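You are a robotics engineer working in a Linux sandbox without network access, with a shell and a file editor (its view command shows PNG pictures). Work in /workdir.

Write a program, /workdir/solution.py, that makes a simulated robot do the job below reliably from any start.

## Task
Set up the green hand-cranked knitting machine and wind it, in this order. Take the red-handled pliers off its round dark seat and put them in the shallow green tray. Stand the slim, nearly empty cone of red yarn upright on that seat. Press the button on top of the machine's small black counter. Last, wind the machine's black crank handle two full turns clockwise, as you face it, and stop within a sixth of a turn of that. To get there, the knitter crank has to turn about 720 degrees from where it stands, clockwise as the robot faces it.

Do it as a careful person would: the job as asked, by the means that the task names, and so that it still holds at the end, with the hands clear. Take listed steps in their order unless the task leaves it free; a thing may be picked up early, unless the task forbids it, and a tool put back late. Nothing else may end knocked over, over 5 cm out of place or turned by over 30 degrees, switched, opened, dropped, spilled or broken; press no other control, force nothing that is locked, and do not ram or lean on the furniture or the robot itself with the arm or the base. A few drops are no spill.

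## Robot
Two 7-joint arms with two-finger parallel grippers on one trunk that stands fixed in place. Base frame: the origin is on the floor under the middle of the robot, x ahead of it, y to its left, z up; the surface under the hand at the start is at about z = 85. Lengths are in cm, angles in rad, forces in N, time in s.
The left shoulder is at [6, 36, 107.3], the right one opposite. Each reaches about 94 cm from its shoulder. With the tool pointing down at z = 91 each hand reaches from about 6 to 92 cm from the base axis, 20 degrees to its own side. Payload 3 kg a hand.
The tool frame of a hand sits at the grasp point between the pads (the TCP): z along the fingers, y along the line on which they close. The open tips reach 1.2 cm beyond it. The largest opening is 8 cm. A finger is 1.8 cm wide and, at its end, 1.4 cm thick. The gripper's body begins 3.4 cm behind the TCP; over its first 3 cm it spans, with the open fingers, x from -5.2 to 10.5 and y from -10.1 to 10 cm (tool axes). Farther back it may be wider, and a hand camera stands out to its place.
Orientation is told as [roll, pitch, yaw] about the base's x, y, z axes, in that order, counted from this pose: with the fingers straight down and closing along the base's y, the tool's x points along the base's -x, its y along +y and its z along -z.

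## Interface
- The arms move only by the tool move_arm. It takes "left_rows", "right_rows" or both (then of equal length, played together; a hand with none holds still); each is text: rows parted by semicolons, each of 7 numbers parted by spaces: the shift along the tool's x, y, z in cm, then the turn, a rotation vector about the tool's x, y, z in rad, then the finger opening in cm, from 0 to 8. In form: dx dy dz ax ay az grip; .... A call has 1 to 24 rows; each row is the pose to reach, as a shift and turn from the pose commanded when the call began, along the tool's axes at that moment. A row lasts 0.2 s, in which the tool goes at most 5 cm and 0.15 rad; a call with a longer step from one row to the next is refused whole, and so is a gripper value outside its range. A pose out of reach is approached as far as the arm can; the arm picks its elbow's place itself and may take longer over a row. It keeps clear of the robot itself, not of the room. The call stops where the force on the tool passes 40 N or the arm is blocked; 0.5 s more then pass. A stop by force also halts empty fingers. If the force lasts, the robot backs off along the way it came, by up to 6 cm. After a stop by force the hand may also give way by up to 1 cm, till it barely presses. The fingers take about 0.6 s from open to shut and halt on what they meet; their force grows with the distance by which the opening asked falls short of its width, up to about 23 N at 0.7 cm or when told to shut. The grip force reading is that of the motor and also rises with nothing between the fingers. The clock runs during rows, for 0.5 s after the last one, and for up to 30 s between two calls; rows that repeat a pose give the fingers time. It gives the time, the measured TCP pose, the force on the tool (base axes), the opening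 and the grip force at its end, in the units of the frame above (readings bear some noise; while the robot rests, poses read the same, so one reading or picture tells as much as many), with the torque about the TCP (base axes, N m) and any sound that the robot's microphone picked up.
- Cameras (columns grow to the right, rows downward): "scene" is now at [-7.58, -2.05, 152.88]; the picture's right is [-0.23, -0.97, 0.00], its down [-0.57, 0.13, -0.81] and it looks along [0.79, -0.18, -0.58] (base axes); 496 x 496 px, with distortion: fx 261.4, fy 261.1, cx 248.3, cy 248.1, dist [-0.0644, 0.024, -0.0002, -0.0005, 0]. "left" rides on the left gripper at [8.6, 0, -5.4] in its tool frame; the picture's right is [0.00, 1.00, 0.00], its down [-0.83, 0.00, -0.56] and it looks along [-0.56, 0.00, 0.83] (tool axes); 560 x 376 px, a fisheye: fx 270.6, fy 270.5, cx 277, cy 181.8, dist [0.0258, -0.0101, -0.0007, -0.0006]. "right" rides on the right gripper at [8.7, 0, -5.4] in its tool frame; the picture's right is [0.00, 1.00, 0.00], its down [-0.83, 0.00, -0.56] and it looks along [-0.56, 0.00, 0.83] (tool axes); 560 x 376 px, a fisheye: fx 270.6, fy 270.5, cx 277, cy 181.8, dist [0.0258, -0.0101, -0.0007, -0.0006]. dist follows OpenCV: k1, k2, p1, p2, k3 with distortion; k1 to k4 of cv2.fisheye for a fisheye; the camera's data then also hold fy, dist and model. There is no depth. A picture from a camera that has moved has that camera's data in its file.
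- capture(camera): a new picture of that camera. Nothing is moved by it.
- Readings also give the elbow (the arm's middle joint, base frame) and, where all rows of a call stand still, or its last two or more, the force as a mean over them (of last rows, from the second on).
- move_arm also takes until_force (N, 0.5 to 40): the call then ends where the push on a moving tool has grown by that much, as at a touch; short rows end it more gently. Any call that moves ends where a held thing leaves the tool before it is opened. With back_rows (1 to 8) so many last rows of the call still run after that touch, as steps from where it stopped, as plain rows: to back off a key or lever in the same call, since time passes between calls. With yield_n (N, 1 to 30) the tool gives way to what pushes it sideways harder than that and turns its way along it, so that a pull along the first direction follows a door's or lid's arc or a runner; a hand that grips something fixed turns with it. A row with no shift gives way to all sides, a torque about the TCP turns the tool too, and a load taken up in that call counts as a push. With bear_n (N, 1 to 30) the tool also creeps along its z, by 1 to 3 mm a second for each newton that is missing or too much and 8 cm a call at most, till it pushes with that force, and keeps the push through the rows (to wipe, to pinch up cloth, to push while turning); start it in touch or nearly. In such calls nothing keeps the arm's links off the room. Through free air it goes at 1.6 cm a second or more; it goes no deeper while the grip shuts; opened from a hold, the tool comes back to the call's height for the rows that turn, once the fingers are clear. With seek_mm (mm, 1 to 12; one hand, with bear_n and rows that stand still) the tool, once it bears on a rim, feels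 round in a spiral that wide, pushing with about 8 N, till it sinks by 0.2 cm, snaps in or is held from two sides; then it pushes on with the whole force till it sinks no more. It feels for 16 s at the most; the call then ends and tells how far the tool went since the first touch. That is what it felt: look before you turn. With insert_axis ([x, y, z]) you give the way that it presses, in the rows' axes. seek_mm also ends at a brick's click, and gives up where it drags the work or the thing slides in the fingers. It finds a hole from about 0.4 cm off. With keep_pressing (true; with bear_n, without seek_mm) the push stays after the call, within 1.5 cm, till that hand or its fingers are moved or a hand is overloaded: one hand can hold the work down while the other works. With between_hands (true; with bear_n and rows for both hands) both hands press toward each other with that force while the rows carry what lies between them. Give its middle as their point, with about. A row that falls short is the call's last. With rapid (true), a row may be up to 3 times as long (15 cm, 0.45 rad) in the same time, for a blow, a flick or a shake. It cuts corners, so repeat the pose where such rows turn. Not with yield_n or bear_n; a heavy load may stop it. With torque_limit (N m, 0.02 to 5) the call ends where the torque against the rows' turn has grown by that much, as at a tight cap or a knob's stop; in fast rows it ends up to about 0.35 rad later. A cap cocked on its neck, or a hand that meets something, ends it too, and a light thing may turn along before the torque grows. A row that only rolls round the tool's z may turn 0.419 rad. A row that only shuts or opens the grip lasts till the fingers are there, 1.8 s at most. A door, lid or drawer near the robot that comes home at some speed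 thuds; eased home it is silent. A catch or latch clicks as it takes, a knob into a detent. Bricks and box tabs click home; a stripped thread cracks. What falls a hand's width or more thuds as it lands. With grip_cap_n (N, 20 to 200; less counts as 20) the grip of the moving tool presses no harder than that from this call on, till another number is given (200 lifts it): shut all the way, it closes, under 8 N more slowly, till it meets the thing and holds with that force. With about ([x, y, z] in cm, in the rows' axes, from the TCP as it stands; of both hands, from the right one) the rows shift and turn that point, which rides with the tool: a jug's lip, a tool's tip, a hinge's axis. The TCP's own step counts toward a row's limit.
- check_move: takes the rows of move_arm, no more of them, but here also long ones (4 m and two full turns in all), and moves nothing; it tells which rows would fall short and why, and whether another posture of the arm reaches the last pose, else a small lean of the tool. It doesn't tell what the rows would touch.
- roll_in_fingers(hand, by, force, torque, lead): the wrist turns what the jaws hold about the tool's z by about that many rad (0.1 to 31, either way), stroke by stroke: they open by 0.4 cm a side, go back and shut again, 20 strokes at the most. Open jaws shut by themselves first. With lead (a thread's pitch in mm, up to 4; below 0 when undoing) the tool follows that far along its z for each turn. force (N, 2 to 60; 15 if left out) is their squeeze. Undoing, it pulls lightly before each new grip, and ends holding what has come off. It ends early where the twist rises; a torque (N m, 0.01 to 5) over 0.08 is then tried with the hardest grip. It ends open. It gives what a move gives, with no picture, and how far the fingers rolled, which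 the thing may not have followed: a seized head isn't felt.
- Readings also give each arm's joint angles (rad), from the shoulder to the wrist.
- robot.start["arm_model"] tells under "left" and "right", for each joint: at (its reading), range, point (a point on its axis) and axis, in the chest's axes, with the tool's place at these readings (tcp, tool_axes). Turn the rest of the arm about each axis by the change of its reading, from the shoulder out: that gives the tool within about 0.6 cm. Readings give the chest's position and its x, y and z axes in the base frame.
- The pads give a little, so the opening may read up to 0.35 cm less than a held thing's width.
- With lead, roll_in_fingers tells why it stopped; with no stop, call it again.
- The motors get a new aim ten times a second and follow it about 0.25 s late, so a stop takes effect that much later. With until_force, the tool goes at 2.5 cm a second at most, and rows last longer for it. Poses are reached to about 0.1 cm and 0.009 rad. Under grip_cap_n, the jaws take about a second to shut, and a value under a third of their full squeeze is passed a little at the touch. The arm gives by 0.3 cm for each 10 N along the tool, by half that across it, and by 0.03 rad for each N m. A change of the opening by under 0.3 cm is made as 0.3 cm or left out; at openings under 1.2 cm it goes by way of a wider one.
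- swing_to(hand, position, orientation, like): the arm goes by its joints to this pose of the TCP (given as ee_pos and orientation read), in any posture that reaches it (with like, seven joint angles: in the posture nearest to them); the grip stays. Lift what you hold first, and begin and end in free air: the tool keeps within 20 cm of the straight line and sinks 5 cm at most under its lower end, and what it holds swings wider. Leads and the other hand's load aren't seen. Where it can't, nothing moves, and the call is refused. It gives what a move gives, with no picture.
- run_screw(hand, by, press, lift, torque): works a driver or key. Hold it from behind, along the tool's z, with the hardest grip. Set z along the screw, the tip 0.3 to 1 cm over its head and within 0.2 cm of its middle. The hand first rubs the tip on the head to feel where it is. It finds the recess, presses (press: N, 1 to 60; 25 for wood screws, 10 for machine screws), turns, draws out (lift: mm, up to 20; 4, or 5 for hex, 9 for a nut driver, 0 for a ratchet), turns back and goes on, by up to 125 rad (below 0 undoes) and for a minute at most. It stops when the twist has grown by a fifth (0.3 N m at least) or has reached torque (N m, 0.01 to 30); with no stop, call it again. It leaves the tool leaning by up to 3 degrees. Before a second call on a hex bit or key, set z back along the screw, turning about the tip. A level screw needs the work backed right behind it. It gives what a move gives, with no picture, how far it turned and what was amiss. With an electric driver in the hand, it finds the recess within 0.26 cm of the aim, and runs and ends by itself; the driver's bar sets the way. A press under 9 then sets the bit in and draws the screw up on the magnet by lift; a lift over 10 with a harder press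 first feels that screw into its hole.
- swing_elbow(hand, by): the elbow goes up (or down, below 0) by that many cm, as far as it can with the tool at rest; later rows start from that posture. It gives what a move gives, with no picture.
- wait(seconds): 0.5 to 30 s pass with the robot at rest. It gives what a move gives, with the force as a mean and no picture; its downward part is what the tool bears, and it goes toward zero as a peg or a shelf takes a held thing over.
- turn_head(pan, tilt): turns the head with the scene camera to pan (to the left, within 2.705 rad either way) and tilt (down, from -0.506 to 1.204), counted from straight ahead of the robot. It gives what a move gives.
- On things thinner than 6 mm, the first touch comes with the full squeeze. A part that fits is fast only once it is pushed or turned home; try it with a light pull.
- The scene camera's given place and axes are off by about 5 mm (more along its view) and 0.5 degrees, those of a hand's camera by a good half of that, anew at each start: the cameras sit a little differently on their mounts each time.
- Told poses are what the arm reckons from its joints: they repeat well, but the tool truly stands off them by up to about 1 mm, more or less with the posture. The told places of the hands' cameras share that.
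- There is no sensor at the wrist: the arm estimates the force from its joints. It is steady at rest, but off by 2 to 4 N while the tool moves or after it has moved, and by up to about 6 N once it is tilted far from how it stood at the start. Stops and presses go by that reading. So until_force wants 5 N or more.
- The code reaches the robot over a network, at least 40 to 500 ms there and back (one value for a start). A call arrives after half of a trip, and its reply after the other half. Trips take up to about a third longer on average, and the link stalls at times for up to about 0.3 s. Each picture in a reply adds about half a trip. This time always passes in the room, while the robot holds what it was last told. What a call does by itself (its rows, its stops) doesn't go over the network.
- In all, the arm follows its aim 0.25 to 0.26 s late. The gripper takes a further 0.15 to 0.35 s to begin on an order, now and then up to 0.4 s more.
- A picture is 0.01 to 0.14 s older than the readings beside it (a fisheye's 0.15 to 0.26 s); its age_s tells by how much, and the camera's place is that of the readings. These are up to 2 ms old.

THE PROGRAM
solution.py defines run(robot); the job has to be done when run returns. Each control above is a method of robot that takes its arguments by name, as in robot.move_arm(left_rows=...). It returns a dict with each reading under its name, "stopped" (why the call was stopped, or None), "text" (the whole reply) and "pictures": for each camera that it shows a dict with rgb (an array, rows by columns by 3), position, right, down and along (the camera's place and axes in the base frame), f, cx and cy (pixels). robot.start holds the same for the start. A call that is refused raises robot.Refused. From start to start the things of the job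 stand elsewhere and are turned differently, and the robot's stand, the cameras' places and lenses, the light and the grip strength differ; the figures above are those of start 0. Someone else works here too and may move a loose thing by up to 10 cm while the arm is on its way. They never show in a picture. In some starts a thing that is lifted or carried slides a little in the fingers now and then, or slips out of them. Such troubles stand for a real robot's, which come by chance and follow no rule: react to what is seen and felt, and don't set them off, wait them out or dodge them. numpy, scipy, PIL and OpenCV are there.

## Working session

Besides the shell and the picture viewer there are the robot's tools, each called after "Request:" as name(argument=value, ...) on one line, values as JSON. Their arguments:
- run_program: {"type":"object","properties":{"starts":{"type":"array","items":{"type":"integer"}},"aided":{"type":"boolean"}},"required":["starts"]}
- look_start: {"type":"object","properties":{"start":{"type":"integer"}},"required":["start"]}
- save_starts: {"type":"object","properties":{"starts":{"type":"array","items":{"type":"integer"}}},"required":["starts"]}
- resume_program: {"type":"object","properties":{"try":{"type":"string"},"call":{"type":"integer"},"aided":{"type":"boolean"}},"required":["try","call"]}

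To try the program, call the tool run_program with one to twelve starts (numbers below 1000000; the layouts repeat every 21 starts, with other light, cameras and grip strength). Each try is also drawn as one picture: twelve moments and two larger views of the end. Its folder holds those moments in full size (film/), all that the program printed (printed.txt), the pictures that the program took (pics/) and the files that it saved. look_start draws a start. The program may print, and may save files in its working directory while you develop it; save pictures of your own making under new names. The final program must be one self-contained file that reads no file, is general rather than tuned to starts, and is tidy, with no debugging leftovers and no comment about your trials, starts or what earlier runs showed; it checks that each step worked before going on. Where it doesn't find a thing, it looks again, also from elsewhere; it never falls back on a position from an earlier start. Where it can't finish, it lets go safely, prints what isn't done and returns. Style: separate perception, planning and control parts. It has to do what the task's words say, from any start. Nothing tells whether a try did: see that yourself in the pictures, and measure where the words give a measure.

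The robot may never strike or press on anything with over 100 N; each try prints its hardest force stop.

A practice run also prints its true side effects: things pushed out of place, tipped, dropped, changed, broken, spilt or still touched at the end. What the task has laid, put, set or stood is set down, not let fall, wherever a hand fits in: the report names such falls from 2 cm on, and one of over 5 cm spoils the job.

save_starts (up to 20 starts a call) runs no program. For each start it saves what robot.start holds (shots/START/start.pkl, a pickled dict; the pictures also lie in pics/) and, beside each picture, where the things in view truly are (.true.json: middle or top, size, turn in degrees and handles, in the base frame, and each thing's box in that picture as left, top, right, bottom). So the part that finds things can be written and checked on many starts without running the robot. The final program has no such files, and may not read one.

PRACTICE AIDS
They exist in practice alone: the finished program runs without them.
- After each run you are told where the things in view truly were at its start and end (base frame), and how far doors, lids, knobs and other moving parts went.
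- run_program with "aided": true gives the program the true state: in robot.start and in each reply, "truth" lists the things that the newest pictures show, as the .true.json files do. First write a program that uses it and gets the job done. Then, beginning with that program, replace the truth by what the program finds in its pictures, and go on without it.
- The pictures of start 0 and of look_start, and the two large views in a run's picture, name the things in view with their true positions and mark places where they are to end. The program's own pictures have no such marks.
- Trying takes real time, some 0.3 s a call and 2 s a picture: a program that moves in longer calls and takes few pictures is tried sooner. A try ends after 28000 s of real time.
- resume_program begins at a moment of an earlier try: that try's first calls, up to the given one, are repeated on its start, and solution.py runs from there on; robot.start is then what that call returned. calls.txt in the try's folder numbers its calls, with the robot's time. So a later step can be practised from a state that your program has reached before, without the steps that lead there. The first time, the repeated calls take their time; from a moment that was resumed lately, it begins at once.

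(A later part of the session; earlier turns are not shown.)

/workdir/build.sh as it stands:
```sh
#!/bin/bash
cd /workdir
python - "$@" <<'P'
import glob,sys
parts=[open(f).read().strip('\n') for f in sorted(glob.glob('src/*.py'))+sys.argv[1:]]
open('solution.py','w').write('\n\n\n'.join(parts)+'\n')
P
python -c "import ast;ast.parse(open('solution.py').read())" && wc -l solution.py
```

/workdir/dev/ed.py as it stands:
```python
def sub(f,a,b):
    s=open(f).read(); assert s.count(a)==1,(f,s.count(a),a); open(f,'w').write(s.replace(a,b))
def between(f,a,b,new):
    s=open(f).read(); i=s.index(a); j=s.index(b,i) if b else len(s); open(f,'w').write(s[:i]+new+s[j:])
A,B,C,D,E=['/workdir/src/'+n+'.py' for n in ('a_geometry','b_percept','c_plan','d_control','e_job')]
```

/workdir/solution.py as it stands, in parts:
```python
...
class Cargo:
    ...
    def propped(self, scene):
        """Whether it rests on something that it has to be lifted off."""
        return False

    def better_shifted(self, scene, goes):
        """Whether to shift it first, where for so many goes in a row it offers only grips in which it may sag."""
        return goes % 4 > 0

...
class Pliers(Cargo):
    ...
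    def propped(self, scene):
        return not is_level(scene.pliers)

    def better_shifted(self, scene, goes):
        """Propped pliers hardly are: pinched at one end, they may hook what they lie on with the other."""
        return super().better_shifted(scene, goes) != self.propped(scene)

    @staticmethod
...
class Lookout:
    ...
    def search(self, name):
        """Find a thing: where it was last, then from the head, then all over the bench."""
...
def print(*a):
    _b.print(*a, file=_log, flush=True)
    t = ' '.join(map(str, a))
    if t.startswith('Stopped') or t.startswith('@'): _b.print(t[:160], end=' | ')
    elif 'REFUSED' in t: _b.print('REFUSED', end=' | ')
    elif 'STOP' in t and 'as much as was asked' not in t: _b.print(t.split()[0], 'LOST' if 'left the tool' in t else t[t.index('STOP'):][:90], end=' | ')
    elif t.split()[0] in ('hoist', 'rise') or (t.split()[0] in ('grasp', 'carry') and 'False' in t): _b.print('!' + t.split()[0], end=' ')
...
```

Request:
run_program(starts=[6,184,110,13,8,20], aided=true)

```text
start 6: the program ran to its end; ended at 639 s after 364 calls; force stops 0; side effects: none; picture: runs/058_start6/film.png
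truly, at the start (base frame, cm): pliers middle [79.7, -1.1, 87.9], turned 105.0 degrees; passed sample tray top [46.3, 16.1, 85.4], turned 88.0 degrees; nearly empty cone middle [60.8, -6.8, 93.7], turned 94.0 degrees; knitter supply seat top [81.0, 0.0, 87.1], turned -90.0 degrees; knitter zero button middle [69.0, -13.5, 91.6], slid to -0.0 (shut 0.0, open 0.4); knitter crank middle [62.8, -27.0, 99.0], turned to 0.0 degrees (shut 0.0, open 360.0); knitter cam ring middle [82.0, -27.2, 110.3], turned to 0.0 degrees (shut 0.0, open 360.0); passed sample tray middle [46.3, 16.1, 86.7], turned 88.0 degrees; wax ring middle [39.0, -24.8, 85.8], turned 90.0 degrees
truly, at the end (base frame, cm): pliers middle [46.8, 17.0, 86.2], turned 97.0 degrees; passed sample tray top [46.5, 16.0, 85.4], turned 72.0 degrees; nearly empty cone middle [60.8, -6.8, 93.7], turned 94.0 degrees; knitter supply seat top [81.0, 0.0, 87.1], turned -90.0 degrees; knitter zero button middle [69.0, -13.5, 91.6], slid to -0.0 (shut 0.0, open 0.4); knitter crank middle [62.8, -27.0, 99.0], turned to 0.0 degrees (shut 0.0, open 360.0); hand winder crank middle [56.7, 50.5, 90.2], turned to 0.0 degrees (shut 0.0, open 360.0); hand winder platter middle [68.0, 50.5, 98.7], turned to 0.0 degrees (shut 0.0, open 360.0)
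truly, parts that move: knitter zero button slides from 0 (shut) to 4 (open) mm: -0 at the start, -0 to -0 on the way, -0 at the end; knitter crank turns from 0 (shut) to 360 (open) degrees: 0 at the start, 0 to 0 on the way, 0 at the end; knitter cam ring turns from 0 (shut) to 360 (open) degrees: 0 at the start, 0 to 0 on the way, 0 at the end; hand winder crank turns from 0 (shut) to 360 (open) degrees: 0 at the start, 0 to 0 on the way, 0 at the end; hand winder platter turns from 0 (shut) to 360 (open) degrees: 0 at the start, 0 to 0 on the way, 0 at the end; guides drawer slides from 0 (shut) to 360 (open) mm: 0 at the start, 0 to 0 on the way, 0 at the end
@n50 at [ -1. -10.   3.] t30 tray 0.1/0 | !grasp !grasp @ok C-5h~12 C-1h~8 C0~4 S6 C0 t1 tray 2.3/3 | @n157 at [-2. -7.  4.] t4 tray 0.1/0 | !grasp @ok C-5h~12 C-5h~12 t1 tray 0.3/1 | @n206 at [ -8. -10.   1.] t179 tray 0.4/0 | @ok S-4 C0 t179 tray 0.0/0 | @n265 at [-6. -3.  3.] t164 tray 0.1/0 | !grasp @ok C-1h~8 C-5h~12 C0~4 S-0~6 C0~3 t1 tray 1.9/12 |

start 184: the program ran to its end; ended at 426 s after 229 calls; force stops 0; side effects: none; picture: runs/058_start184/film.png
truly, at the start (base frame, cm): pliers middle [86.8, -4.9, 87.9], turned 90.0 degrees; passed sample tray top [53.7, 26.3, 85.4], turned 96.0 degrees; nearly empty cone middle [56.7, -13.9, 93.7], turned 72.0 degrees; knitter supply seat top [86.0, -5.0, 87.1], turned -90.0 degrees; knitter zero button middle [74.0, -18.5, 91.6], slid to -0.0 (shut 0.0, open 0.4); knitter crank middle [67.8, -32.0, 99.0], turned to 0.0 degrees (shut 0.0, open 360.0); knitter cam ring middle [87.0, -32.1, 110.3], turned to 0.0 degrees (shut 0.0, open 360.0); passed sample tray middle [53.7, 26.3, 86.7], turned 96.0 degrees; wax ring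 middle [44.0, -6.4, 85.8], turned 90.0 degrees; hand winder platter middle [73.0, 45.5, 98.7], turned to 0.0 degrees (shut 0.0, open 360.0); hand winder crank middle [61.7, 45.5, 90.2], turned to 0.0 degrees (shut 0.0, open 360.0)
truly, at the end (base frame, cm): pliers middle [51.7, 25.3, 86.2], turned -118.0 degrees; passed sample tray top [53.7, 25.5, 85.4], turned 90.0 degrees; nearly empty cone middle [56.7, -13.9, 93.7], turned 72.0 degrees; knitter supply seat top [86.0, -5.0, 87.1], turned -90.0 degrees; knitter zero button middle [74.0, -18.5, 91.6], slid to -0.0 (shut 0.0, open 0.4); knitter crank middle [67.8, -32.0, 99.0], turned to 0.0 degrees (shut 0.0, open 360.0)
truly, parts that move: knitter zero button slides from 0 (shut) to 4 (open) mm: -0 at the start, -0 to -0 on the way, -0 at the end; knitter crank turns from 0 (shut) to 360 (open) degrees: 0 at the start, 0 to 0 on the way, 0 at the end; knitter cam ring turns from 0 (shut) to 360 (open) degrees: 0 at the start, 0 to 0 on the way, 0 at the end; hand winder platter turns from 0 (shut) to 360 (open) degrees: 0 at the start, 0 to 0 on the way, 0 at the end; hand winder crank turns from 0 (shut) to 360 (open) degrees: 0 at the start, 0 to 0 on the way, 0 at the end; guides drawer slides from 0 (shut) to 360 (open) mm: 0 at the start, 0 to 0 on the way, 0 at the end
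@n65 at [ -3. -10.   3.] t25 tray 0.2/1 | @ok C-3h~12 t1 tray 0.1/1 | #102 LOST | @n106 at [-1.  0.  1.] t1 tray 0.7/2 | @ok C0 t1 tray 0.2/1 | @n146 at [-9. -6.  4.] t23 tray 0.2/1 | !grasp @ok C-2~8 C-0~4 t1 tray 0.8/5 | @n194 at [-4. -8.  4.] t26 tray 0.7/1 | !grasp @ok C-3h~12 C0~4 t1 tray 0.4/0 |

start 110: the program ran to its end; ended at 371 s after 234 calls; force stops 0; side effects: none; picture: runs/058_start110/film.png
truly, at the start (base frame, cm): pliers middle [81.7, -5.3, 87.9], turned -127.0 degrees; passed sample tray top [43.6, 32.7, 85.4], turned 122.0 degrees; nearly empty cone middle [60.4, -5.2, 93.7], turned 12.0 degrees; knitter supply seat top [81.0, -5.0, 87.1], turned -90.0 degrees; knitter zero button middle [69.0, -18.5, 91.6], slid to -0.0 (shut 0.0, open 0.4); knitter crank middle [62.8, -32.0, 99.0], turned to 0.0 degrees (shut 0.0, open 360.0); knitter cam ring middle [82.0, -32.1, 110.3], turned to 0.0 degrees (shut 0.0, open 360.0); passed sample tray middle [43.6, 32.7, 86.7], turned 122.0 degrees; hand winder platter middle [68.0, 45.5, 98.7], turned to 0.0 degrees (shut 0.0, open 360.0); hand winder crank middle [56.7, 45.5, 90.2], turned to 0.0 degrees (shut 0.0, open 360.0); wax ring middle [39.0, -5.1, 85.8], turned 90.0 degrees
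truly, at the end (base frame, cm): pliers middle [43.3, 32.1, 86.2], turned -32.0 degrees; passed sample tray top [42.9, 32.6, 85.4], turned 122.0 degrees; nearly empty cone middle [60.4, -5.2, 93.7], turned 12.0 degrees; knitter supply seat top [81.0, -5.0, 87.1], turned -90.0 degrees; knitter zero button middle [69.0, -18.5, 91.6], slid to -0.0 (shut 0.0, open 0.4); knitter crank middle [62.8, -32.0, 99.0], turned to 0.0 degrees (shut 0.0, open 360.0); hand winder crank middle [56.7, 45.5, 90.2], turned to 0.0 degrees (shut 0.0, open 360.0)
truly, parts that move: knitter zero button slides from 0 (shut) to 4 (open) mm: -0 at the start, -0 to -0 on the way, -0 at the end; knitter crank turns from 0 (shut) to 360 (open) degrees: 0 at the start, 0 to 0 on the way, 0 at the end; knitter cam ring turns from 0 (shut) to 360 (open) degrees: 0 at the start, 0 to 0 on the way, 0 at the end; hand winder platter turns from 0 (shut) to 360 (open) degrees: 0 at the start, 0 to 0 on the way, 0 at the end; hand winder crank turns from 0 (shut) to 360 (open) degrees: 0 at the start, 0 to 0 on the way, 0 at the end; guides drawer slides from 0 (shut) to 360 (open) mm: 0 at the start, 0 to 0 on the way, 0 at the end
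#31 LOST | !carry @n77 at [-8. -3.  4.] t21 tray 0.1/0 | @ok C-0~4 t1 tray 0.1/0 | @n118 at [-11.  -2.   4.] t18 tray 0.1/0 | !grasp @ok C-2~7 C0~4 t1 tray 0.3/0 | #161 LOST | @n165 at [-1.  2.  1.] t1 tray 0.1/0 | @ok C0 t1 tray 0.0/0 | @n205 at [-7. -1.  3.] t15 tray 0.1/0 | @ok C0~4 t1 tray 0.1/0 |

start 13: the program ran to its end; ended at 526 s after 257 calls; force stops 0; side effects: pliers tipped; picture: runs/058_start13/film.png
truly, at the start (base frame, cm): pliers middle [80.7, 11.8, 87.9], turned -88.0 degrees; passed sample tray top [44.5, 34.2, 85.4], turned 66.0 degrees; nearly empty cone middle [48.4, -9.0, 93.7], turned -117.0 degrees; knitter supply seat top [81.0, 10.0, 87.1], turned -90.0 degrees; knitter zero button middle [69.0, -3.5, 91.6], slid to -0.0 (shut 0.0, open 0.4); knitter crank middle [62.8, -17.0, 99.0], turned to 0.0 degrees (shut 0.0, open 360.0); passed sample tray middle [44.5, 34.2, 86.7], turned 66.0 degrees; knitter cam ring middle [82.0, -17.1, 110.3], turned to 0.0 degrees (shut 0.0, open 360.0); wax ring middle [39.0, -15.1, 85.8], turned 90.0 degrees; hand winder platter middle [68.0, 60.5, 98.7], turned to 0.0 degrees (shut 0.0, open 360.0)
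truly, at the end (base frame, cm): pliers middle [41.4, 36.8, 86.2], turned -122.0 degrees; passed sample tray top [41.5, 37.6, 85.4], turned 84.0 degrees; nearly empty cone middle [48.4, -9.0, 93.7], turned -117.0 degrees; knitter supply seat top [81.0, 10.0, 87.1], turned -90.0 degrees; knitter zero button middle [69.0, -3.5, 91.6], slid to -0.0 (shut 0.0, open 0.4); knitter crank middle [62.8, -17.0, 99.0], turned to 0.0 degrees (shut 0.0, open 360.0); hand winder crank middle [56.7, 60.5, 90.2], turned to 0.0 degrees (shut 0.0, open 360.0); passed sample tray middle [41.5, 37.6, 86.7], turned 84.0 degrees
truly, parts that move: knitter zero button slides from 0 (shut) to 4 (open) mm: -0 at the start, -0 to -0 on the way, -0 at the end; knitter crank turns from 0 (shut) to 360 (open) degrees: 0 at the start, 0 to 0 on the way, 0 at the end; knitter cam ring turns from 0 (shut) to 360 (open) degrees: 0 at the start, 0 to 0 on the way, 0 at the end; hand winder platter turns from 0 (shut) to 360 (open) degrees: 0 at the start, 0 to 0 on the way, 0 at the end; hand winder crank turns from 0 (shut) to 360 (open) degrees: 0 at the start, 0 to 0 on the way, 0 at the end; guides drawer slides from 0 (shut) to 360 (open) mm: 0 at the start, 0 to 0 on the way, 0 at the end
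@n50 at [-3. -5.  3.] t31 tray 0.2/0 | !grasp !grasp #94 LOST | @ok C0~4 C0~4 C0~4 S7 C-1h~8 t179 tray 0.4/2 | @n137 at [-1. -7.  5.] t153 tray 0.5/3 | @ok C0~4 t179 tray 0.2/0 | @n179 at [ -3. -11.   2.] t128 tray 0.4/1 | !grasp @ok C-2h~12 C-5h~12 t179 tray 3.0/12 | @n228 at [-9. -4.  4.] t176 tray 0.1/0 | @ok C0~2 t179 tray 0.3/0 |

start 8: the program ran to its end; ended at 578 s after 323 calls; force stops 0; side effects: none; picture: runs/058_start8/film.png
truly, at the start (base frame, cm): pliers middle [78.7, -20.3, 87.9], turned -79.0 degrees; passed sample tray top [43.7, 0.2, 85.4], turned -52.0 degrees; nearly empty cone middle [50.3, -23.1, 93.7], turned -64.0 degrees; knitter supply seat top [81.0, -20.0, 87.1], turned -90.0 degrees; knitter zero button middle [69.0, -33.5, 91.6], slid to -0.0 (shut 0.0, open 0.4); knitter crank middle [62.8, -47.0, 99.0], turned to 0.0 degrees (shut 0.0, open 360.0); wax ring middle [39.0, -32.8, 85.8], turned 90.0 degrees; passed sample tray middle [43.7, 0.2, 86.7], turned -52.0 degrees
truly, at the end (base frame, cm): pliers middle [45.2, 3.0, 86.2], turned -70.0 degrees; passed sample tray top [46.1, 3.4, 85.4], turned -43.0 degrees; nearly empty cone middle [50.3, -23.1, 93.7], turned -64.0 degrees; knitter supply seat top [81.0, -20.0, 87.1], turned -90.0 degrees; knitter zero button middle [69.0, -33.5, 91.6], slid to -0.0 (shut 0.0, open 0.4); knitter crank middle [62.8, -47.0, 99.0], turned to 0.0 degrees (shut 0.0, open 360.0); yarn cone middle [44.0, 72.0, 93.7], turned -99.0 degrees
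truly, parts that move: knitter zero button slides from 0 (shut) to 4 (open) mm: -0 at the start, -0 to -0 on the way, -0 at the end; knitter crank turns from 0 (shut) to 360 (open) degrees: 0 at the start, 0 to 0 on the way, 0 at the end; hand winder platter turns from 0 (shut) to 360 (open) degrees: 0 at the start, 0 to 0 on the way, 0 at the end; hand winder crank turns from 0 (shut) to 360 (open) degrees: 0 at the start, 0 to 0 on the way, 0 at the end; guides drawer slides from 0 (shut) to 360 (open) mm: 0 at the start, 0 to 0 on the way, 0 at the end; knitter cam ring turns from 0 (shut) to 360 (open) degrees: 0 at the start, 0 to 0 on the way, 0 at the end
#26 LOST | !carry @n65 at [-8. -2.  3.] t16 tray 0.1/0 | !grasp #89 LOST | !carry !grasp #161 LOST | !carry @ok C0~4 C0~4 C-5h~12 S7 S5 C0 C0 t1 tray 4.5/10 | #203 LOST | @n206 at [-2. -0.  2.] t10 tray 0.1/0 | @ok C0~3 t1 tray 0.1/0 | @n248 at [-9. -7.  4.] t1 tray 0.0/0 | @ok C0~2 t1 tray 0.7/1 | @n287 at [-6. -4.  3.] t23 tray 0.1/0 | !grasp @ok C-6h~12 C-6h~12 t1 tray 0.1/0 |

start 20: the program ran to its end; ended at 566 s after 272 calls; force stops 0; side effects: none; picture: runs/058_start20/film.png
truly, at the start (base frame, cm): pliers middle [85.1, 1.8, 87.9], turned -99.0 degrees; passed sample tray top [59.7, 15.2, 85.4], turned -4.0 degrees; nearly empty cone middle [66.4, -13.9, 93.7], turned -36.0 degrees; knitter supply seat top [86.0, 0.0, 87.1], turned -90.0 degrees; knitter zero button middle [74.0, -13.5, 91.6], slid to -0.0 (shut 0.0, open 0.4); knitter crank middle [67.8, -27.0, 99.0], turned to 0.0 degrees (shut 0.0, open 360.0); knitter cam ring middle [87.0, -27.2, 110.3], turned to 0.0 degrees (shut 0.0, open 360.0); passed sample tray middle [59.7, 15.2, 86.7], turned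 -4.0 degrees; wax ring middle [44.0, -13.5, 85.8], turned 90.0 degrees
truly, at the end (base frame, cm): pliers middle [57.0, 16.9, 86.2], turned 8.0 degrees; passed sample tray top [56.1, 15.2, 85.4], turned -9.0 degrees; nearly empty cone middle [66.4, -13.9, 93.7], turned -36.0 degrees; knitter supply seat top [86.0, 0.0, 87.1], turned -90.0 degrees; knitter zero button middle [74.0, -13.5, 91.6], slid to -0.0 (shut 0.0, open 0.4); knitter crank middle [67.8, -27.0, 99.0], turned to 0.0 degrees (shut 0.0, open 360.0)
truly, parts that move: knitter zero button slides from 0 (shut) to 4 (open) mm: -0 at the start, -0 to -0 on the way, -0 at the end; knitter crank turns from 0 (shut) to 360 (open) degrees: 0 at the start, 0 to 0 on the way, 0 at the end; knitter cam ring turns from 0 (shut) to 360 (open) degrees: 0 at the start, 0 to 0 on the way, 0 at the end; guides drawer slides from 0 (shut) to 360 (open) mm: 0 at the start, 0 to 0 on the way, 0 at the end; hand winder platter turns from 0 (shut) to 360 (open) degrees: 0 at the start, 0 to 0 on the way, 0 at the end; hand winder crank turns from 0 (shut) to 360 (open) degrees: 0 at the start, 0 to 0 on the way, 0 at the end
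@n64 at [-8.  4.  4.] t28 tray 0.1/0 | !grasp @ok C-3h~12 C-1h~8 t1 tray 0.4/1 | @n116 at [-8.  2.  3.] t16 tray 0.5/4 | @ok C0~4 t1 tray 0.1/0 | @n157 at [-8.  1.  3.] t16 tray 0.1/0 | !grasp @ok C0~4 C0~4 t1 tray 0.6/1 | @n209 at [-12.   8.   3.] t35 tray 0.2/1 | !grasp @ok C-1h~8 S-0 C-0h~8 t1 tray 3.2/8 |
```

```bash
cd /workdir && cat > /tmp/e.py <<'E'
exec(open('/workdir/dev/ed.py').read())
sub(C,'        return super().better_shifted(scene, goes) != self.propped(scene)\n','        return goes % 7 == 0 if self.propped(scene) else super().better_shifted(scene, goes)\n')
E
python /tmp/e.py && ./build.sh && cat > dev/tidy.py <<'E'
import ast,re,collections
s=open('/workdir/solution.py').read(); t=ast.parse(s)
print('long',[i+1 for i,l in enumerate(s.split('\n')) if len(l)>120])
words=collections.Counter(re.findall(r'[A-Za-z_]\w*',s))
names=set()
for n in ast.walk(t):
    if isinstance(n,(ast.FunctionDef,ast.ClassDef)): names.add(n.name)
    if isinstance(n,ast.Name) and isinstance(n.ctx,ast.Store): names.add(n.id)
    if isinstance(n,ast.alias): names.add(n.asname or n.name)
print('unused',[n for n in names if words[n]<2])
print('suspect',[(i+1,l.strip()[:70]) for i,l in enumerate(s.split('\n')) if re.search(r'truth|open\(|print\(|debug|trial|TODO|imwrite|start \d',l)])
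for f in ast.walk(t):
    if isinstance(f,ast.FunctionDef):
        st={n.id for n in ast.walk(f) if isinstance(n,ast.Name) and isinstance(n.ctx,ast.Store)}; ld={n.id for n in ast.walk(f) if isinstance(n,ast.Name) and isinstance(n.ctx,ast.Load)}
        if st-ld-{'_'}: print('unused local',f.name,st-ld-{'_'})
E
python dev/tidy.py; rm -rf old/src_059; cp -r src old/src_059; cp solution.py old/solution_059.py; df -h /workdir | tail -1
```

```text
2267 solution.py
long []
unused ['run', '__call__', '__mul__']
suspect [(2264, 'print(f"Stopped: {reason}. Not done: " + "; ".join(name for name, _ in')]
/dev/vda        252G  3.9G   78G   5% /
```

Request:
run_program(starts=[196,197,198,199,200,201,202,203,204,205,206,207])

```text
start 196: the program ran to its end; ended at 218 s after 125 calls; force stops 1, the hardest at 40 N; side effects: none; picture: runs/059_start196/film.png
truly, at the start (base frame, cm): pliers middle [80.8, -20.8, 87.9], turned -93.0 degrees; passed sample tray top [45.4, 1.8, 85.4], turned 103.0 degrees; nearly empty cone middle [56.2, -32.5, 93.7], turned -92.0 degrees; knitter supply seat top [81.0, -20.0, 87.1], turned -90.0 degrees; knitter zero button middle [69.0, -33.5, 91.6], slid to -0.0 (shut 0.0, open 0.4); knitter crank middle [62.8, -47.0, 99.0], turned to 0.0 degrees (shut 0.0, open 360.0); wax ring middle [39.0, -33.7, 85.8], turned 90.0 degrees; knitter cam ring middle [82.0, -47.2, 110.3], turned to 0.0 degrees (shut 0.0, open 360.0); passed sample tray middle [45.4, 1.8, 86.7], turned 103.0 degrees; hand winder platter middle [68.0, 30.5, 98.7], turned to 0.0 degrees (shut 0.0, open 360.0)
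truly, at the end (base frame, cm): pliers middle [45.8, 0.9, 86.2], turned -50.0 degrees; passed sample tray top [45.4, 1.8, 85.4], turned 103.0 degrees; nearly empty cone middle [81.4, -20.3, 95.8], turned -47.0 degrees; knitter supply seat top [81.0, -20.0, 87.1], turned -90.0 degrees; knitter zero button middle [69.0, -33.5, 91.6], slid to -0.0 (shut 0.0, open 0.4); knitter crank middle [62.8, -47.0, 99.0], turned to 719.9 degrees (shut 0.0, open 360.0); yarn cone middle [44.0, 72.0, 93.7], turned -99.0 degrees
truly, parts that move: knitter zero button slides from 0 (shut) to 4 (open) mm: -0 at the start, -0 to 4 on the way, -0 at the end; knitter crank turns from 0 (shut) to 360 (open) degrees: 0 at the start, 0 to 719.9 on the way, 719.9 at the end; knitter cam ring turns from 0 (shut) to 360 (open) degrees: 0 at the start, 0 to 0 on the way, 0 at the end; hand winder platter turns from 0 (shut) to 360 (open) degrees: 0 at the start, 0 to 0 on the way, 0 at the end; hand winder crank turns from 0 (shut) to 360 (open) degrees: 0 at the start, 0 to 0 on the way, 0 at the end; guides drawer slides from 0 (shut) to 360 (open) mm: 0 at the start, 0 to 0 on the way, 0 at the end

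start 197: the program ran to its end; ended at 215 s after 124 calls; force stops 0; side effects: none; picture: runs/059_start197/film.png
truly, at the start (base frame, cm): pliers middle [78.7, -20.3, 87.9], turned -79.0 degrees; passed sample tray top [43.7, 0.2, 85.4], turned -52.0 degrees; nearly empty cone middle [50.3, -23.1, 93.7], turned -64.0 degrees; knitter supply seat top [81.0, -20.0, 87.1], turned -90.0 degrees; knitter zero button middle [69.0, -33.5, 91.6], slid to -0.0 (shut 0.0, open 0.4); knitter crank middle [62.8, -47.0, 99.0], turned to 0.0 degrees (shut 0.0, open 360.0); wax ring middle [39.0, -32.8, 85.8], turned 90.0 degrees; passed sample tray middle [43.7, 0.2, 86.7], turned -52.0 degrees; hand winder platter middle [68.0, 30.5, 98.7], turned to 0.0 degrees (shut 0.0, open 360.0); hand winder crank middle [56.7, 30.5, 90.2], turned to 0.0 degrees (shut 0.0, open 360.0)
truly, at the end (base frame, cm): pliers middle [44.6, -0.7, 86.2], turned -25.0 degrees; passed sample tray top [43.7, 0.2, 85.4], turned -52.0 degrees; nearly empty cone middle [81.1, -20.2, 95.8], turned -34.0 degrees; knitter supply seat top [81.0, -20.0, 87.1], turned -90.0 degrees; knitter zero button middle [69.0, -33.5, 91.6], slid to -0.0 (shut 0.0, open 0.4); knitter crank middle [62.8, -47.0, 99.0], turned to 719.9 degrees (shut 0.0, open 360.0)
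truly, parts that move: knitter zero button slides from 0 (shut) to 4 (open) mm: -0 at the start, -0 to 4 on the way, -0 at the end; knitter crank turns from 0 (shut) to 360 (open) degrees: 0 at the start, 0 to 719.9 on the way, 719.9 at the end; hand winder platter turns from 0 (shut) to 360 (open) degrees: 0 at the start, 0 to 0 on the way, 0 at the end; hand winder crank turns from 0 (shut) to 360 (open) degrees: 0 at the start, 0 to 0 on the way, 0 at the end; guides drawer slides from 0 (shut) to 360 (open) mm: 0 at the start, 0 to 0 on the way, 0 at the end; knitter cam ring turns from 0 (shut) to 360 (open) degrees: 0 at the start, 0 to 0 on the way, 0 at the end

start 198: the program ran to its end; ended at 270 s after 154 calls; force stops 0; side effects: none; picture: runs/059_start198/film.png
truly, at the start (base frame, cm): pliers middle [78.1, 5.1, 87.9], turned -109.0 degrees; passed sample tray top [35.9, 31.2, 85.4], turned 49.0 degrees; nearly empty cone middle [38.1, 4.9, 93.7], turned 20.0 degrees; knitter supply seat top [76.0, 5.0, 87.1], turned -90.0 degrees; knitter zero button middle [64.0, -8.5, 91.6], slid to -0.0 (shut 0.0, open 0.4); knitter crank middle [57.8, -22.0, 99.0], turned to 0.0 degrees (shut 0.0, open 360.0); knitter cam ring middle [77.0, -22.2, 110.3], turned to 0.0 degrees (shut 0.0, open 360.0); wax ring middle [46.3, -12.0, 85.8], turned 90.0 degrees; passed sample tray middle [35.9, 31.2, 86.7], turned 49.0 degrees; hand winder platter middle [63.0, 55.5, 98.7], turned to 0.0 degrees (shut 0.0, open 360.0); hand winder crank middle [51.7, 55.5, 90.2], turned to 0.0 degrees (shut 0.0, open 360.0)
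truly, at the end (base frame, cm): pliers middle [35.6, 31.1, 86.2], turned -104.0 degrees; passed sample tray top [36.0, 31.2, 85.4], turned 49.0 degrees; nearly empty cone middle [76.2, 4.7, 95.8], turned -75.0 degrees; knitter supply seat top [76.0, 5.0, 87.1], turned -90.0 degrees; knitter zero button middle [64.0, -8.5, 91.6], slid to -0.0 (shut 0.0, open 0.4); knitter crank middle [57.8, -22.1, 99.0], turned to 718.7 degrees (shut 0.0, open 360.0); hand winder platter middle [63.0, 55.5, 98.7], turned to 0.0 degrees (shut 0.0, open 360.0); hand winder crank middle [51.7, 55.5, 90.2], turned to 0.0 degrees (shut 0.0, open 360.0)
truly, parts that move: knitter zero button slides from 0 (shut) to 4 (open) mm: -0 at the start, -0 to 4 on the way, -0 at the end; knitter crank turns from 0 (shut) to 360 (open) degrees: 0 at the start, 0 to 718.7 on the way, 718.7 at the end; knitter cam ring turns from 0 (shut) to 360 (open) degrees: 0 at the start, 0 to 0 on the way, 0 at the end; hand winder platter turns from 0 (shut) to 360 (open) degrees: 0 at the start, 0 to 0 on the way, 0 at the end; hand winder crank turns from 0 (shut) to 360 (open) degrees: 0 at the start, 0 to 0 on the way, 0 at the end; guides drawer slides from 0 (shut) to 360 (open) mm: 0 at the start, 0 to 0 on the way, 0 at the end

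start 199: the program ran to its end; ended at 248 s after 132 calls; force stops 0; side effects: none; picture: runs/059_start199/film.png
truly, at the start (base frame, cm): pliers middle [81.8, 5.1, 87.9], turned 90.0 degrees; passed sample tray top [40.5, 21.8, 85.4], turned -104.0 degrees; nearly empty cone middle [49.0, -10.8, 93.7], turned -28.0 degrees; knitter supply seat top [81.0, 5.0, 87.1], turned -90.0 degrees; knitter zero button middle [69.0, -8.5, 91.6], slid to -0.0 (shut 0.0, open 0.4); knitter crank middle [62.8, -22.0, 99.0], turned to 0.0 degrees (shut 0.0, open 360.0); knitter cam ring middle [82.0, -22.1, 110.3], turned to 0.0 degrees (shut 0.0, open 360.0); wax ring middle [39.0, 1.7, 85.8], turned 90.0 degrees; passed sample tray middle [40.5, 21.8, 86.7], turned -104.0 degrees
truly, at the end (base frame, cm): pliers middle [41.5, 21.2, 86.2], turned 49.0 degrees; passed sample tray top [40.5, 21.8, 85.4], turned -104.0 degrees; nearly empty cone middle [81.1, 5.0, 95.8], turned 2.0 degrees; knitter supply seat top [81.0, 5.0, 87.1], turned -90.0 degrees; knitter zero button middle [69.0, -8.5, 91.6], slid to -0.0 (shut 0.0, open 0.4); knitter crank middle [62.8, -21.8, 99.0], turned to 721.6 degrees (shut 0.0, open 360.0); hand winder crank middle [56.7, 55.5, 90.2], turned to 0.0 degrees (shut 0.0, open 360.0); hand winder platter middle [68.0, 55.5, 98.7], turned to 0.0 degrees (shut 0.0, open 360.0)
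truly, parts that move: knitter zero button slides from 0 (shut) to 4 (open) mm: -0 at the start, -0 to 4 on the way, -0 at the end; knitter crank turns from 0 (shut) to 360 (open) degrees: 0 at the start, 0 to 721.6 on the way, 721.6 at the end; knitter cam ring turns from 0 (shut) to 360 (open) degrees: 0 at the start, 0 to 0 on the way, 0 at the end; hand winder crank turns from 0 (shut) to 360 (open) degrees: 0 at the start, 0 to 0 on the way, 0 at the end; hand winder platter turns from 0 (shut) to 360 (open) degrees: 0 at the start, 0 to 0 on the way, 0 at the end; guides drawer slides from 0 (shut) to 360 (open) mm: 0 at the start, 0 to 0 on the way, 0 at the end

start 200: the program ran to its end; ended at 390 s after 234 calls; force stops 0; side effects: none; picture: runs/059_start200/film.png
truly, at the start (base frame, cm): pliers middle [86.8, 25.1, 87.9], turned 90.0 degrees; passed sample tray top [43.5, 45.3, 85.4], turned 1.0 degrees; nearly empty cone middle [60.4, 31.7, 93.7], turned 175.0 degrees; knitter supply seat top [86.0, 25.0, 87.1], turned -90.0 degrees; knitter zero button middle [74.0, 11.5, 91.6], slid to -0.0 (shut 0.0, open 0.4); knitter crank middle [67.8, -2.0, 99.0], turned to 0.0 degrees (shut 0.0, open 360.0); passed sample tray middle [43.5, 45.3, 86.7], turned 1.0 degrees; wax ring middle [40.5, 8.0, 85.8], turned 90.0 degrees; knitter cam ring middle [87.0, -2.2, 110.3], turned to 0.0 degrees (shut 0.0, open 360.0)
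truly, at the end (base frame, cm): pliers middle [44.6, 45.8, 86.2], turned 28.0 degrees; passed sample tray top [43.5, 45.4, 85.4], turned 1.0 degrees; nearly empty cone middle [85.7, 25.0, 95.8], turned 136.0 degrees; knitter supply seat top [86.0, 25.0, 87.1], turned -90.0 degrees; knitter zero button middle [74.0, 11.5, 91.6], slid to -0.0 (shut 0.0, open 0.4); knitter crank middle [67.8, -2.0, 99.0], turned to 719.4 degrees (shut 0.0, open 360.0); passed sample tray middle [43.5, 45.4, 86.7], turned 1.0 degrees
truly, parts that move: knitter zero button slides from 0 (shut) to 4 (open) mm: -0 at the start, -0 to 4 on the way, -0 at the end; knitter crank turns from 0 (shut) to 360 (open) degrees: 0 at the start, 0 to 719.4 on the way, 719.4 at the end; knitter cam ring turns from 0 (shut) to 360 (open) degrees: 0 at the start, 0 to 0 on the way, 0 at the end; hand winder crank turns from 0 (shut) to 360 (open) degrees: 0 at the start, 0 to 0 on the way, 0 at the end; hand winder platter turns from 0 (shut) to 360 (open) degrees: 0 at the start, 0 to 0 on the way, 0 at the end; guides drawer slides from 0 (shut) to 360 (open) mm: 0 at the start, 0 to 0 on the way, 0 at the end

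start 201: the program ran to its end; ended at 303 s after 165 calls; force stops 0; side effects: none; picture: runs/059_start201/film.png
truly, at the start (base frame, cm): pliers middle [80.7, -0.1, 87.9], turned 164.0 degrees; passed sample tray top [41.0, 35.4, 85.4], turned 41.0 degrees; nearly empty cone middle [57.3, -8.8, 93.7], turned 146.0 degrees; knitter supply seat top [81.0, 0.0, 87.1], turned -90.0 degrees; knitter zero button middle [69.0, -13.5, 91.6], slid to -0.0 (shut 0.0, open 0.4); knitter crank middle [62.8, -27.0, 99.0], turned to 0.0 degrees (shut 0.0, open 360.0); knitter cam ring middle [82.0, -27.2, 110.3], turned to 0.0 degrees (shut 0.0, open 360.0); hand winder platter middle [68.0, 50.5, 98.7], turned to 0.0 degrees (shut 0.0, open 360.0)
truly, at the end (base frame, cm): pliers middle [40.4, 34.4, 86.2], turned -111.0 degrees; passed sample tray top [41.0, 35.4, 85.4], turned 41.0 degrees; nearly empty cone middle [81.2, 0.2, 95.8], turned 151.0 degrees; knitter supply seat top [81.0, 0.0, 87.1], turned -90.0 degrees; knitter zero button middle [69.0, -13.5, 91.6], slid to -0.0 (shut 0.0, open 0.4); knitter crank middle [62.8, -26.7, 99.0], turned to 724.0 degrees (shut 0.0, open 360.0); hand winder crank middle [56.7, 50.5, 90.2], turned to 0.0 degrees (shut 0.0, open 360.0); hand winder platter middle [68.0, 50.5, 98.7], turned to 0.0 degrees (shut 0.0, open 360.0); passed sample tray middle [41.0, 35.4, 86.7], turned 41.0 degrees
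truly, parts that move: knitter zero button slides from 0 (shut) to 4 (open) mm: -0 at the start, -0 to 4 on the way, -0 at the end; knitter crank turns from 0 (shut) to 360 (open) degrees: 0 at the start, 0 to 724 on the way, 724 at the end; knitter cam ring turns from 0 (shut) to 360 (open) degrees: 0 at the start, 0 to 0 on the way, 0 at the end; hand winder platter turns from 0 (shut) to 360 (open) degrees: 0 at the start, 0 to 0 on the way, 0 at the end; hand winder crank turns from 0 (shut) to 360 (open) degrees: 0 at the start, 0 to 0 on the way, 0 at the end; guides drawer slides from 0 (shut) to 360 (open) mm: 0 at the start, 0 to 0 on the way, 0 at the end

start 202: the program ran to its end; ended at 208 s after 121 calls; force stops 0; side effects: none; picture: runs/059_start202/film.png
truly, at the start (base frame, cm): pliers middle [80.7, 11.8, 87.9], turned -88.0 degrees; passed sample tray top [44.5, 34.2, 85.4], turned 66.0 degrees; nearly empty cone middle [48.4, -9.0, 93.7], turned -117.0 degrees; knitter supply seat top [81.0, 10.0, 87.1], turned -90.0 degrees; knitter zero button middle [69.0, -3.5, 91.6], slid to -0.0 (shut 0.0, open 0.4); knitter crank middle [62.8, -17.0, 99.0], turned to 0.0 degrees (shut 0.0, open 360.0); knitter cam ring middle [82.0, -17.2, 110.3], turned to 0.0 degrees (shut 0.0, open 360.0); passed sample tray middle [44.5, 34.2, 86.7], turned 66.0 degrees; wax ring middle [39.0, -15.1, 85.8], turned 90.0 degrees; hand winder platter middle [68.0, 60.5, 98.7], turned to 0.0 degrees (shut 0.0, open 360.0)
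truly, at the end (base frame, cm): pliers middle [44.1, 33.4, 86.2], turned -87.0 degrees; passed sample tray top [44.5, 34.2, 85.4], turned 66.0 degrees; nearly empty cone middle [81.2, 10.2, 95.8], turned -72.0 degrees; knitter supply seat top [81.0, 10.0, 87.1], turned -90.0 degrees; knitter zero button middle [69.0, -3.5, 91.6], slid to -0.0 (shut 0.0, open 0.4); knitter crank middle [62.8, -16.9, 99.0], turned to 720.8 degrees (shut 0.0, open 360.0); hand winder crank middle [56.7, 60.5, 90.2], turned to 0.0 degrees (shut 0.0, open 360.0)
truly, parts that move: knitter zero button slides from 0 (shut) to 4 (open) mm: -0 at the start, -0 to 4 on the way, -0 at the end; knitter crank turns from 0 (shut) to 360 (open) degrees: 0 at the start, 0 to 720.8 on the way, 720.8 at the end; knitter cam ring turns from 0 (shut) to 360 (open) degrees: 0 at the start, 0 to 0 on the way, 0 at the end; hand winder platter turns from 0 (shut) to 360 (open) degrees: 0 at the start, 0 to 0 on the way, 0 at the end; hand winder crank turns from 0 (shut) to 360 (open) degrees: 0 at the start, 0 to 0 on the way, 0 at the end; guides drawer slides from 0 (shut) to 360 (open) mm: 0 at the start, 0 to 0 on the way, 0 at the end

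start 203: the program ran to its end; ended at 232 s after 128 calls; force stops 0; side effects: none; picture: runs/059_start203/film.png
truly, at the start (base frame, cm): pliers middle [81.2, 1.1, 87.9], turned 62.0 degrees; passed sample tray top [43.6, 23.5, 85.4], turned -9.0 degrees; nearly empty cone middle [56.3, -8.6, 93.7], turned 10.0 degrees; knitter supply seat top [81.0, 0.0, 87.1], turned -90.0 degrees; knitter zero button middle [69.0, -13.5, 91.6], slid to -0.0 (shut 0.0, open 0.4); knitter crank middle [62.8, -27.0, 99.0], turned to 0.0 degrees (shut 0.0, open 360.0); wax ring middle [39.0, -22.4, 85.8], turned 90.0 degrees; passed sample tray middle [43.6, 23.5, 86.7], turned -9.0 degrees; knitter cam ring middle [82.0, -27.2, 110.3], turned to 0.0 degrees (shut 0.0, open 360.0)
truly, at the end (base frame, cm): pliers middle [44.1, 24.6, 86.2], turned 145.0 degrees; passed sample tray top [43.6, 23.5, 85.4], turned -9.0 degrees; nearly empty cone middle [81.0, 0.6, 95.8], turned 40.0 degrees; knitter supply seat top [81.0, 0.0, 87.1], turned -90.0 degrees; knitter zero button middle [69.0, -13.5, 91.6], slid to -0.0 (shut 0.0, open 0.4); knitter crank middle [62.8, -26.9, 99.0], turned to 721.6 degrees (shut 0.0, open 360.0); hand winder crank middle [56.7, 50.5, 90.2], turned to 0.0 degrees (shut 0.0, open 360.0); hand winder platter middle [68.0, 50.5, 98.7], turned to 0.0 degrees (shut 0.0, open 360.0)
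truly, parts that move: knitter zero button slides from 0 (shut) to 4 (open) mm: -0 at the start, -0 to 4 on the way, -0 at the end; knitter crank turns from 0 (shut) to 360 (open) degrees: 0 at the start, 0 to 721.6 on the way, 721.6 at the end; knitter cam ring turns from 0 (shut) to 360 (open) degrees: 0 at the start, 0 to 0 on the way, 0 at the end; hand winder platter turns from 0 (shut) to 360 (open) degrees: 0 at the start, 0 to 0 on the way, 0 at the end; hand winder crank turns from 0 (shut) to 360 (open) degrees: 0 at the start, 0 to 0 on the way, 0 at the end; guides drawer slides from 0 (shut) to 360 (open) mm: 0 at the start, 0 to 0 on the way, 0 at the end

start 204: the program ran to its end; ended at 215 s after 121 calls; force stops 0; side effects: none; picture: runs/059_start204/film.png
truly, at the start (base frame, cm): pliers middle [81.8, 5.1, 87.9], turned 90.0 degrees; passed sample tray top [54.6, 27.9, 85.4], turned -32.0 degrees; nearly empty cone middle [48.0, -22.4, 93.7], turned 117.0 degrees; knitter supply seat top [81.0, 5.0, 87.1], turned -90.0 degrees; knitter zero button middle [69.0, -8.5, 91.6], slid to -0.0 (shut 0.0, open 0.4); knitter crank middle [62.8, -22.0, 99.0], turned to 0.0 degrees (shut 0.0, open 360.0); knitter cam ring middle [82.0, -22.1, 110.3], turned to 0.0 degrees (shut 0.0, open 360.0); wax ring middle [39.0, -15.0, 85.8], turned 90.0 degrees; passed sample tray middle [54.6, 27.9, 86.7], turned -32.0 degrees
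truly, at the end (base frame, cm): pliers middle [54.0, 27.1, 86.2], turned -33.0 degrees; passed sample tray top [54.6, 27.9, 85.4], turned -32.0 degrees; nearly empty cone middle [80.8, 5.0, 95.8], turned 133.0 degrees; knitter supply seat top [81.0, 5.0, 87.1], turned -90.0 degrees; knitter zero button middle [69.0, -8.5, 91.6], slid to -0.0 (shut 0.0, open 0.4); knitter crank middle [62.8, -21.8, 99.0], turned to 722.5 degrees (shut 0.0, open 360.0); hand winder crank middle [56.7, 55.5, 90.2], turned to 0.0 degrees (shut 0.0, open 360.0); hand winder platter middle [68.0, 55.5, 98.7], turned to 0.0 degrees (shut 0.0, open 360.0)
truly, parts that move: knitter zero button slides from 0 (shut) to 4 (open) mm: -0 at the start, -0 to 4 on the way, -0 at the end; knitter crank turns from 0 (shut) to 360 (open) degrees: 0 at the start, 0 to 722.5 on the way, 722.5 at the end; knitter cam ring turns from 0 (shut) to 360 (open) degrees: 0 at the start, 0 to 0 on the way, 0 at the end; hand winder crank turns from 0 (shut) to 360 (open) degrees: 0 at the start, 0 to 0 on the way, 0 at the end; hand winder platter turns from 0 (shut) to 360 (open) degrees: 0 at the start, 0 to 0 on the way, 0 at the end; guides drawer slides from 0 (shut) to 360 (open) mm: 0 at the start, 0 to 0 on the way, 0 at the end

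start 205: the program ran to its end; ended at 260 s after 136 calls; force stops 0; side effects: none; picture: runs/059_start205/film.png
truly, at the start (base frame, cm): pliers middle [86.8, -4.9, 87.9], turned 90.0 degrees; passed sample tray top [53.7, 26.3, 85.4], turned 96.0 degrees; nearly empty cone middle [56.7, -13.9, 93.7], turned 72.0 degrees; knitter supply seat top [86.0, -5.0, 87.1], turned -90.0 degrees; knitter zero button middle [74.0, -18.5, 91.6], slid to -0.0 (shut 0.0, open 0.4); knitter crank middle [67.8, -32.0, 99.0], turned to 0.0 degrees (shut 0.0, open 360.0); knitter cam ring middle [87.0, -32.2, 110.3], turned to 0.0 degrees (shut 0.0, open 360.0); passed sample tray middle [53.7, 26.3, 86.7], turned 96.0 degrees
truly, at the end (base frame, cm): pliers middle [52.8, 26.2, 86.2], turned -83.0 degrees; passed sample tray top [53.7, 26.4, 85.4], turned 96.0 degrees; nearly empty cone middle [85.6, -4.7, 95.8], turned 116.0 degrees; knitter supply seat top [86.0, -5.0, 87.1], turned -90.0 degrees; knitter zero button middle [74.0, -18.5, 91.6], slid to -0.0 (shut 0.0, open 0.4); knitter crank middle [67.8, -32.1, 99.0], turned to 719.3 degrees (shut 0.0, open 360.0)
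truly, parts that move: knitter zero button slides from 0 (shut) to 4 (open) mm: -0 at the start, -0 to 4 on the way, -0 at the end; knitter crank turns from 0 (shut) to 360 (open) degrees: 0 at the start, 0 to 719.3 on the way, 719.3 at the end; knitter cam ring turns from 0 (shut) to 360 (open) degrees: 0 at the start, 0 to 0 on the way, 0 at the end; guides drawer slides from 0 (shut) to 360 (open) mm: 0 at the start, 0 to 0 on the way, 0 at the end; hand winder crank turns from 0 (shut) to 360 (open) degrees: 0 at the start, 0 to 0 on the way, 0 at the end; hand winder platter turns from 0 (shut) to 360 (open) degrees: 0 at the start, 0 to 0 on the way, 0 at the end

start 206: the program ran to its end; ended at 207 s after 121 calls; force stops 0; side effects: none; picture: runs/059_start206/film.png
truly, at the start (base frame, cm): pliers middle [77.6, 4.3, 87.9], turned 166.0 degrees; passed sample tray top [41.5, 39.1, 85.4], turned -109.0 degrees; nearly empty cone middle [43.6, -14.1, 93.7], turned 81.0 degrees; knitter supply seat top [76.0, 5.0, 87.1], turned -90.0 degrees; knitter zero button middle [64.0, -8.5, 91.6], slid to -0.0 (shut 0.0, open 0.4); knitter crank middle [57.8, -22.0, 99.0], turned to 0.0 degrees (shut 0.0, open 360.0); knitter cam ring middle [77.0, -22.1, 110.3], turned to 0.0 degrees (shut 0.0, open 360.0); wax ring middle [34.0, -8.5, 85.8], turned 90.0 degrees; passed sample tray middle [41.5, 39.1, 86.7], turned -109.0 degrees
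truly, at the end (base frame, cm): pliers middle [42.8, 38.6, 86.2], turned 44.0 degrees; passed sample tray top [41.5, 39.1, 85.4], turned -109.0 degrees; nearly empty cone middle [75.8, 4.9, 95.8], turned 111.0 degrees; knitter supply seat top [76.0, 5.0, 87.1], turned -90.0 degrees; knitter zero button middle [64.0, -8.5, 91.6], slid to -0.0 (shut 0.0, open 0.4); knitter crank middle [57.8, -21.9, 99.0], turned to 720.8 degrees (shut 0.0, open 360.0); hand winder platter middle [63.0, 55.5, 98.7], turned to 0.0 degrees (shut 0.0, open 360.0); hand winder crank middle [51.7, 55.5, 90.2], turned to 0.0 degrees (shut 0.0, open 360.0); passed sample tray middle [41.5, 39.1, 86.7], turned -109.0 degrees
truly, parts that move: knitter zero button slides from 0 (shut) to 4 (open) mm: -0 at the start, -0 to 4 on the way, -0 at the end; knitter crank turns from 0 (shut) to 360 (open) degrees: 0 at the start, 0 to 720.8 on the way, 720.8 at the end; knitter cam ring turns from 0 (shut) to 360 (open) degrees: 0 at the start, 0 to 0 on the way, 0 at the end; hand winder platter turns from 0 (shut) to 360 (open) degrees: 0 at the start, 0 to 0 on the way, 0 at the end; hand winder crank turns from 0 (shut) to 360 (open) degrees: 0 at the start, 0 to 0 on the way, 0 at the end; guides drawer slides from 0 (shut) to 360 (open) mm: 0 at the start, 0 to 0 on the way, 0 at the end

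start 207: the program ran to its end; ended at 315 s after 152 calls; force stops 0; side effects: none; picture: runs/059_start207/film.png
truly, at the start (base frame, cm): pliers middle [87.4, 0.6, 87.9], turned -97.0 degrees; passed sample tray top [48.0, 26.7, 85.4], turned -163.0 degrees; nearly empty cone middle [60.3, 0.1, 93.7], turned 169.0 degrees; knitter supply seat top [86.0, 0.0, 87.1], turned -90.0 degrees; knitter zero button middle [74.0, -13.5, 91.6], slid to -0.0 (shut 0.0, open 0.4); knitter crank middle [67.8, -27.0, 99.0], turned to 0.0 degrees (shut 0.0, open 360.0); wax ring middle [44.0, -20.5, 85.8], turned 90.0 degrees; passed sample tray middle [48.0, 26.7, 86.7], turned -163.0 degrees; hand winder platter middle [73.0, 50.5, 98.7], turned to 0.0 degrees (shut 0.0, open 360.0); knitter cam ring middle [87.0, -27.2, 110.3], turned to 0.0 degrees (shut 0.0, open 360.0)
truly, at the end (base frame, cm): pliers middle [47.3, 25.9, 86.2], turned -138.0 degrees; passed sample tray top [48.0, 26.7, 85.4], turned -163.0 degrees; nearly empty cone middle [86.5, -0.3, 95.8], turned -175.0 degrees; knitter supply seat top [86.0, 0.0, 87.1], turned -90.0 degrees; knitter zero button middle [74.0, -13.5, 91.6], slid to -0.0 (shut 0.0, open 0.4); knitter crank middle [67.8, -26.9, 99.0], turned to 721.2 degrees (shut 0.0, open 360.0)
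truly, parts that move: knitter zero button slides from 0 (shut) to 4 (open) mm: -0 at the start, -0 to 4 on the way, -0 at the end; knitter crank turns from 0 (shut) to 360 (open) degrees: 0 at the start, 0 to 721.2 on the way, 721.2 at the end; hand winder platter turns from 0 (shut) to 360 (open) degrees: 0 at the start, 0 to 0 on the way, 0 at the end; knitter cam ring turns from 0 (shut) to 360 (open) degrees: 0 at the start, 0 to 0 on the way, 0 at the end; hand winder crank turns from 0 (shut) to 360 (open) degrees: 0 at the start, 0 to 0 on the way, 0 at the end; guides drawer slides from 0 (shut) to 360 (open) mm: 0 at the start, 0 to 0 on the way, 0 at the end
```

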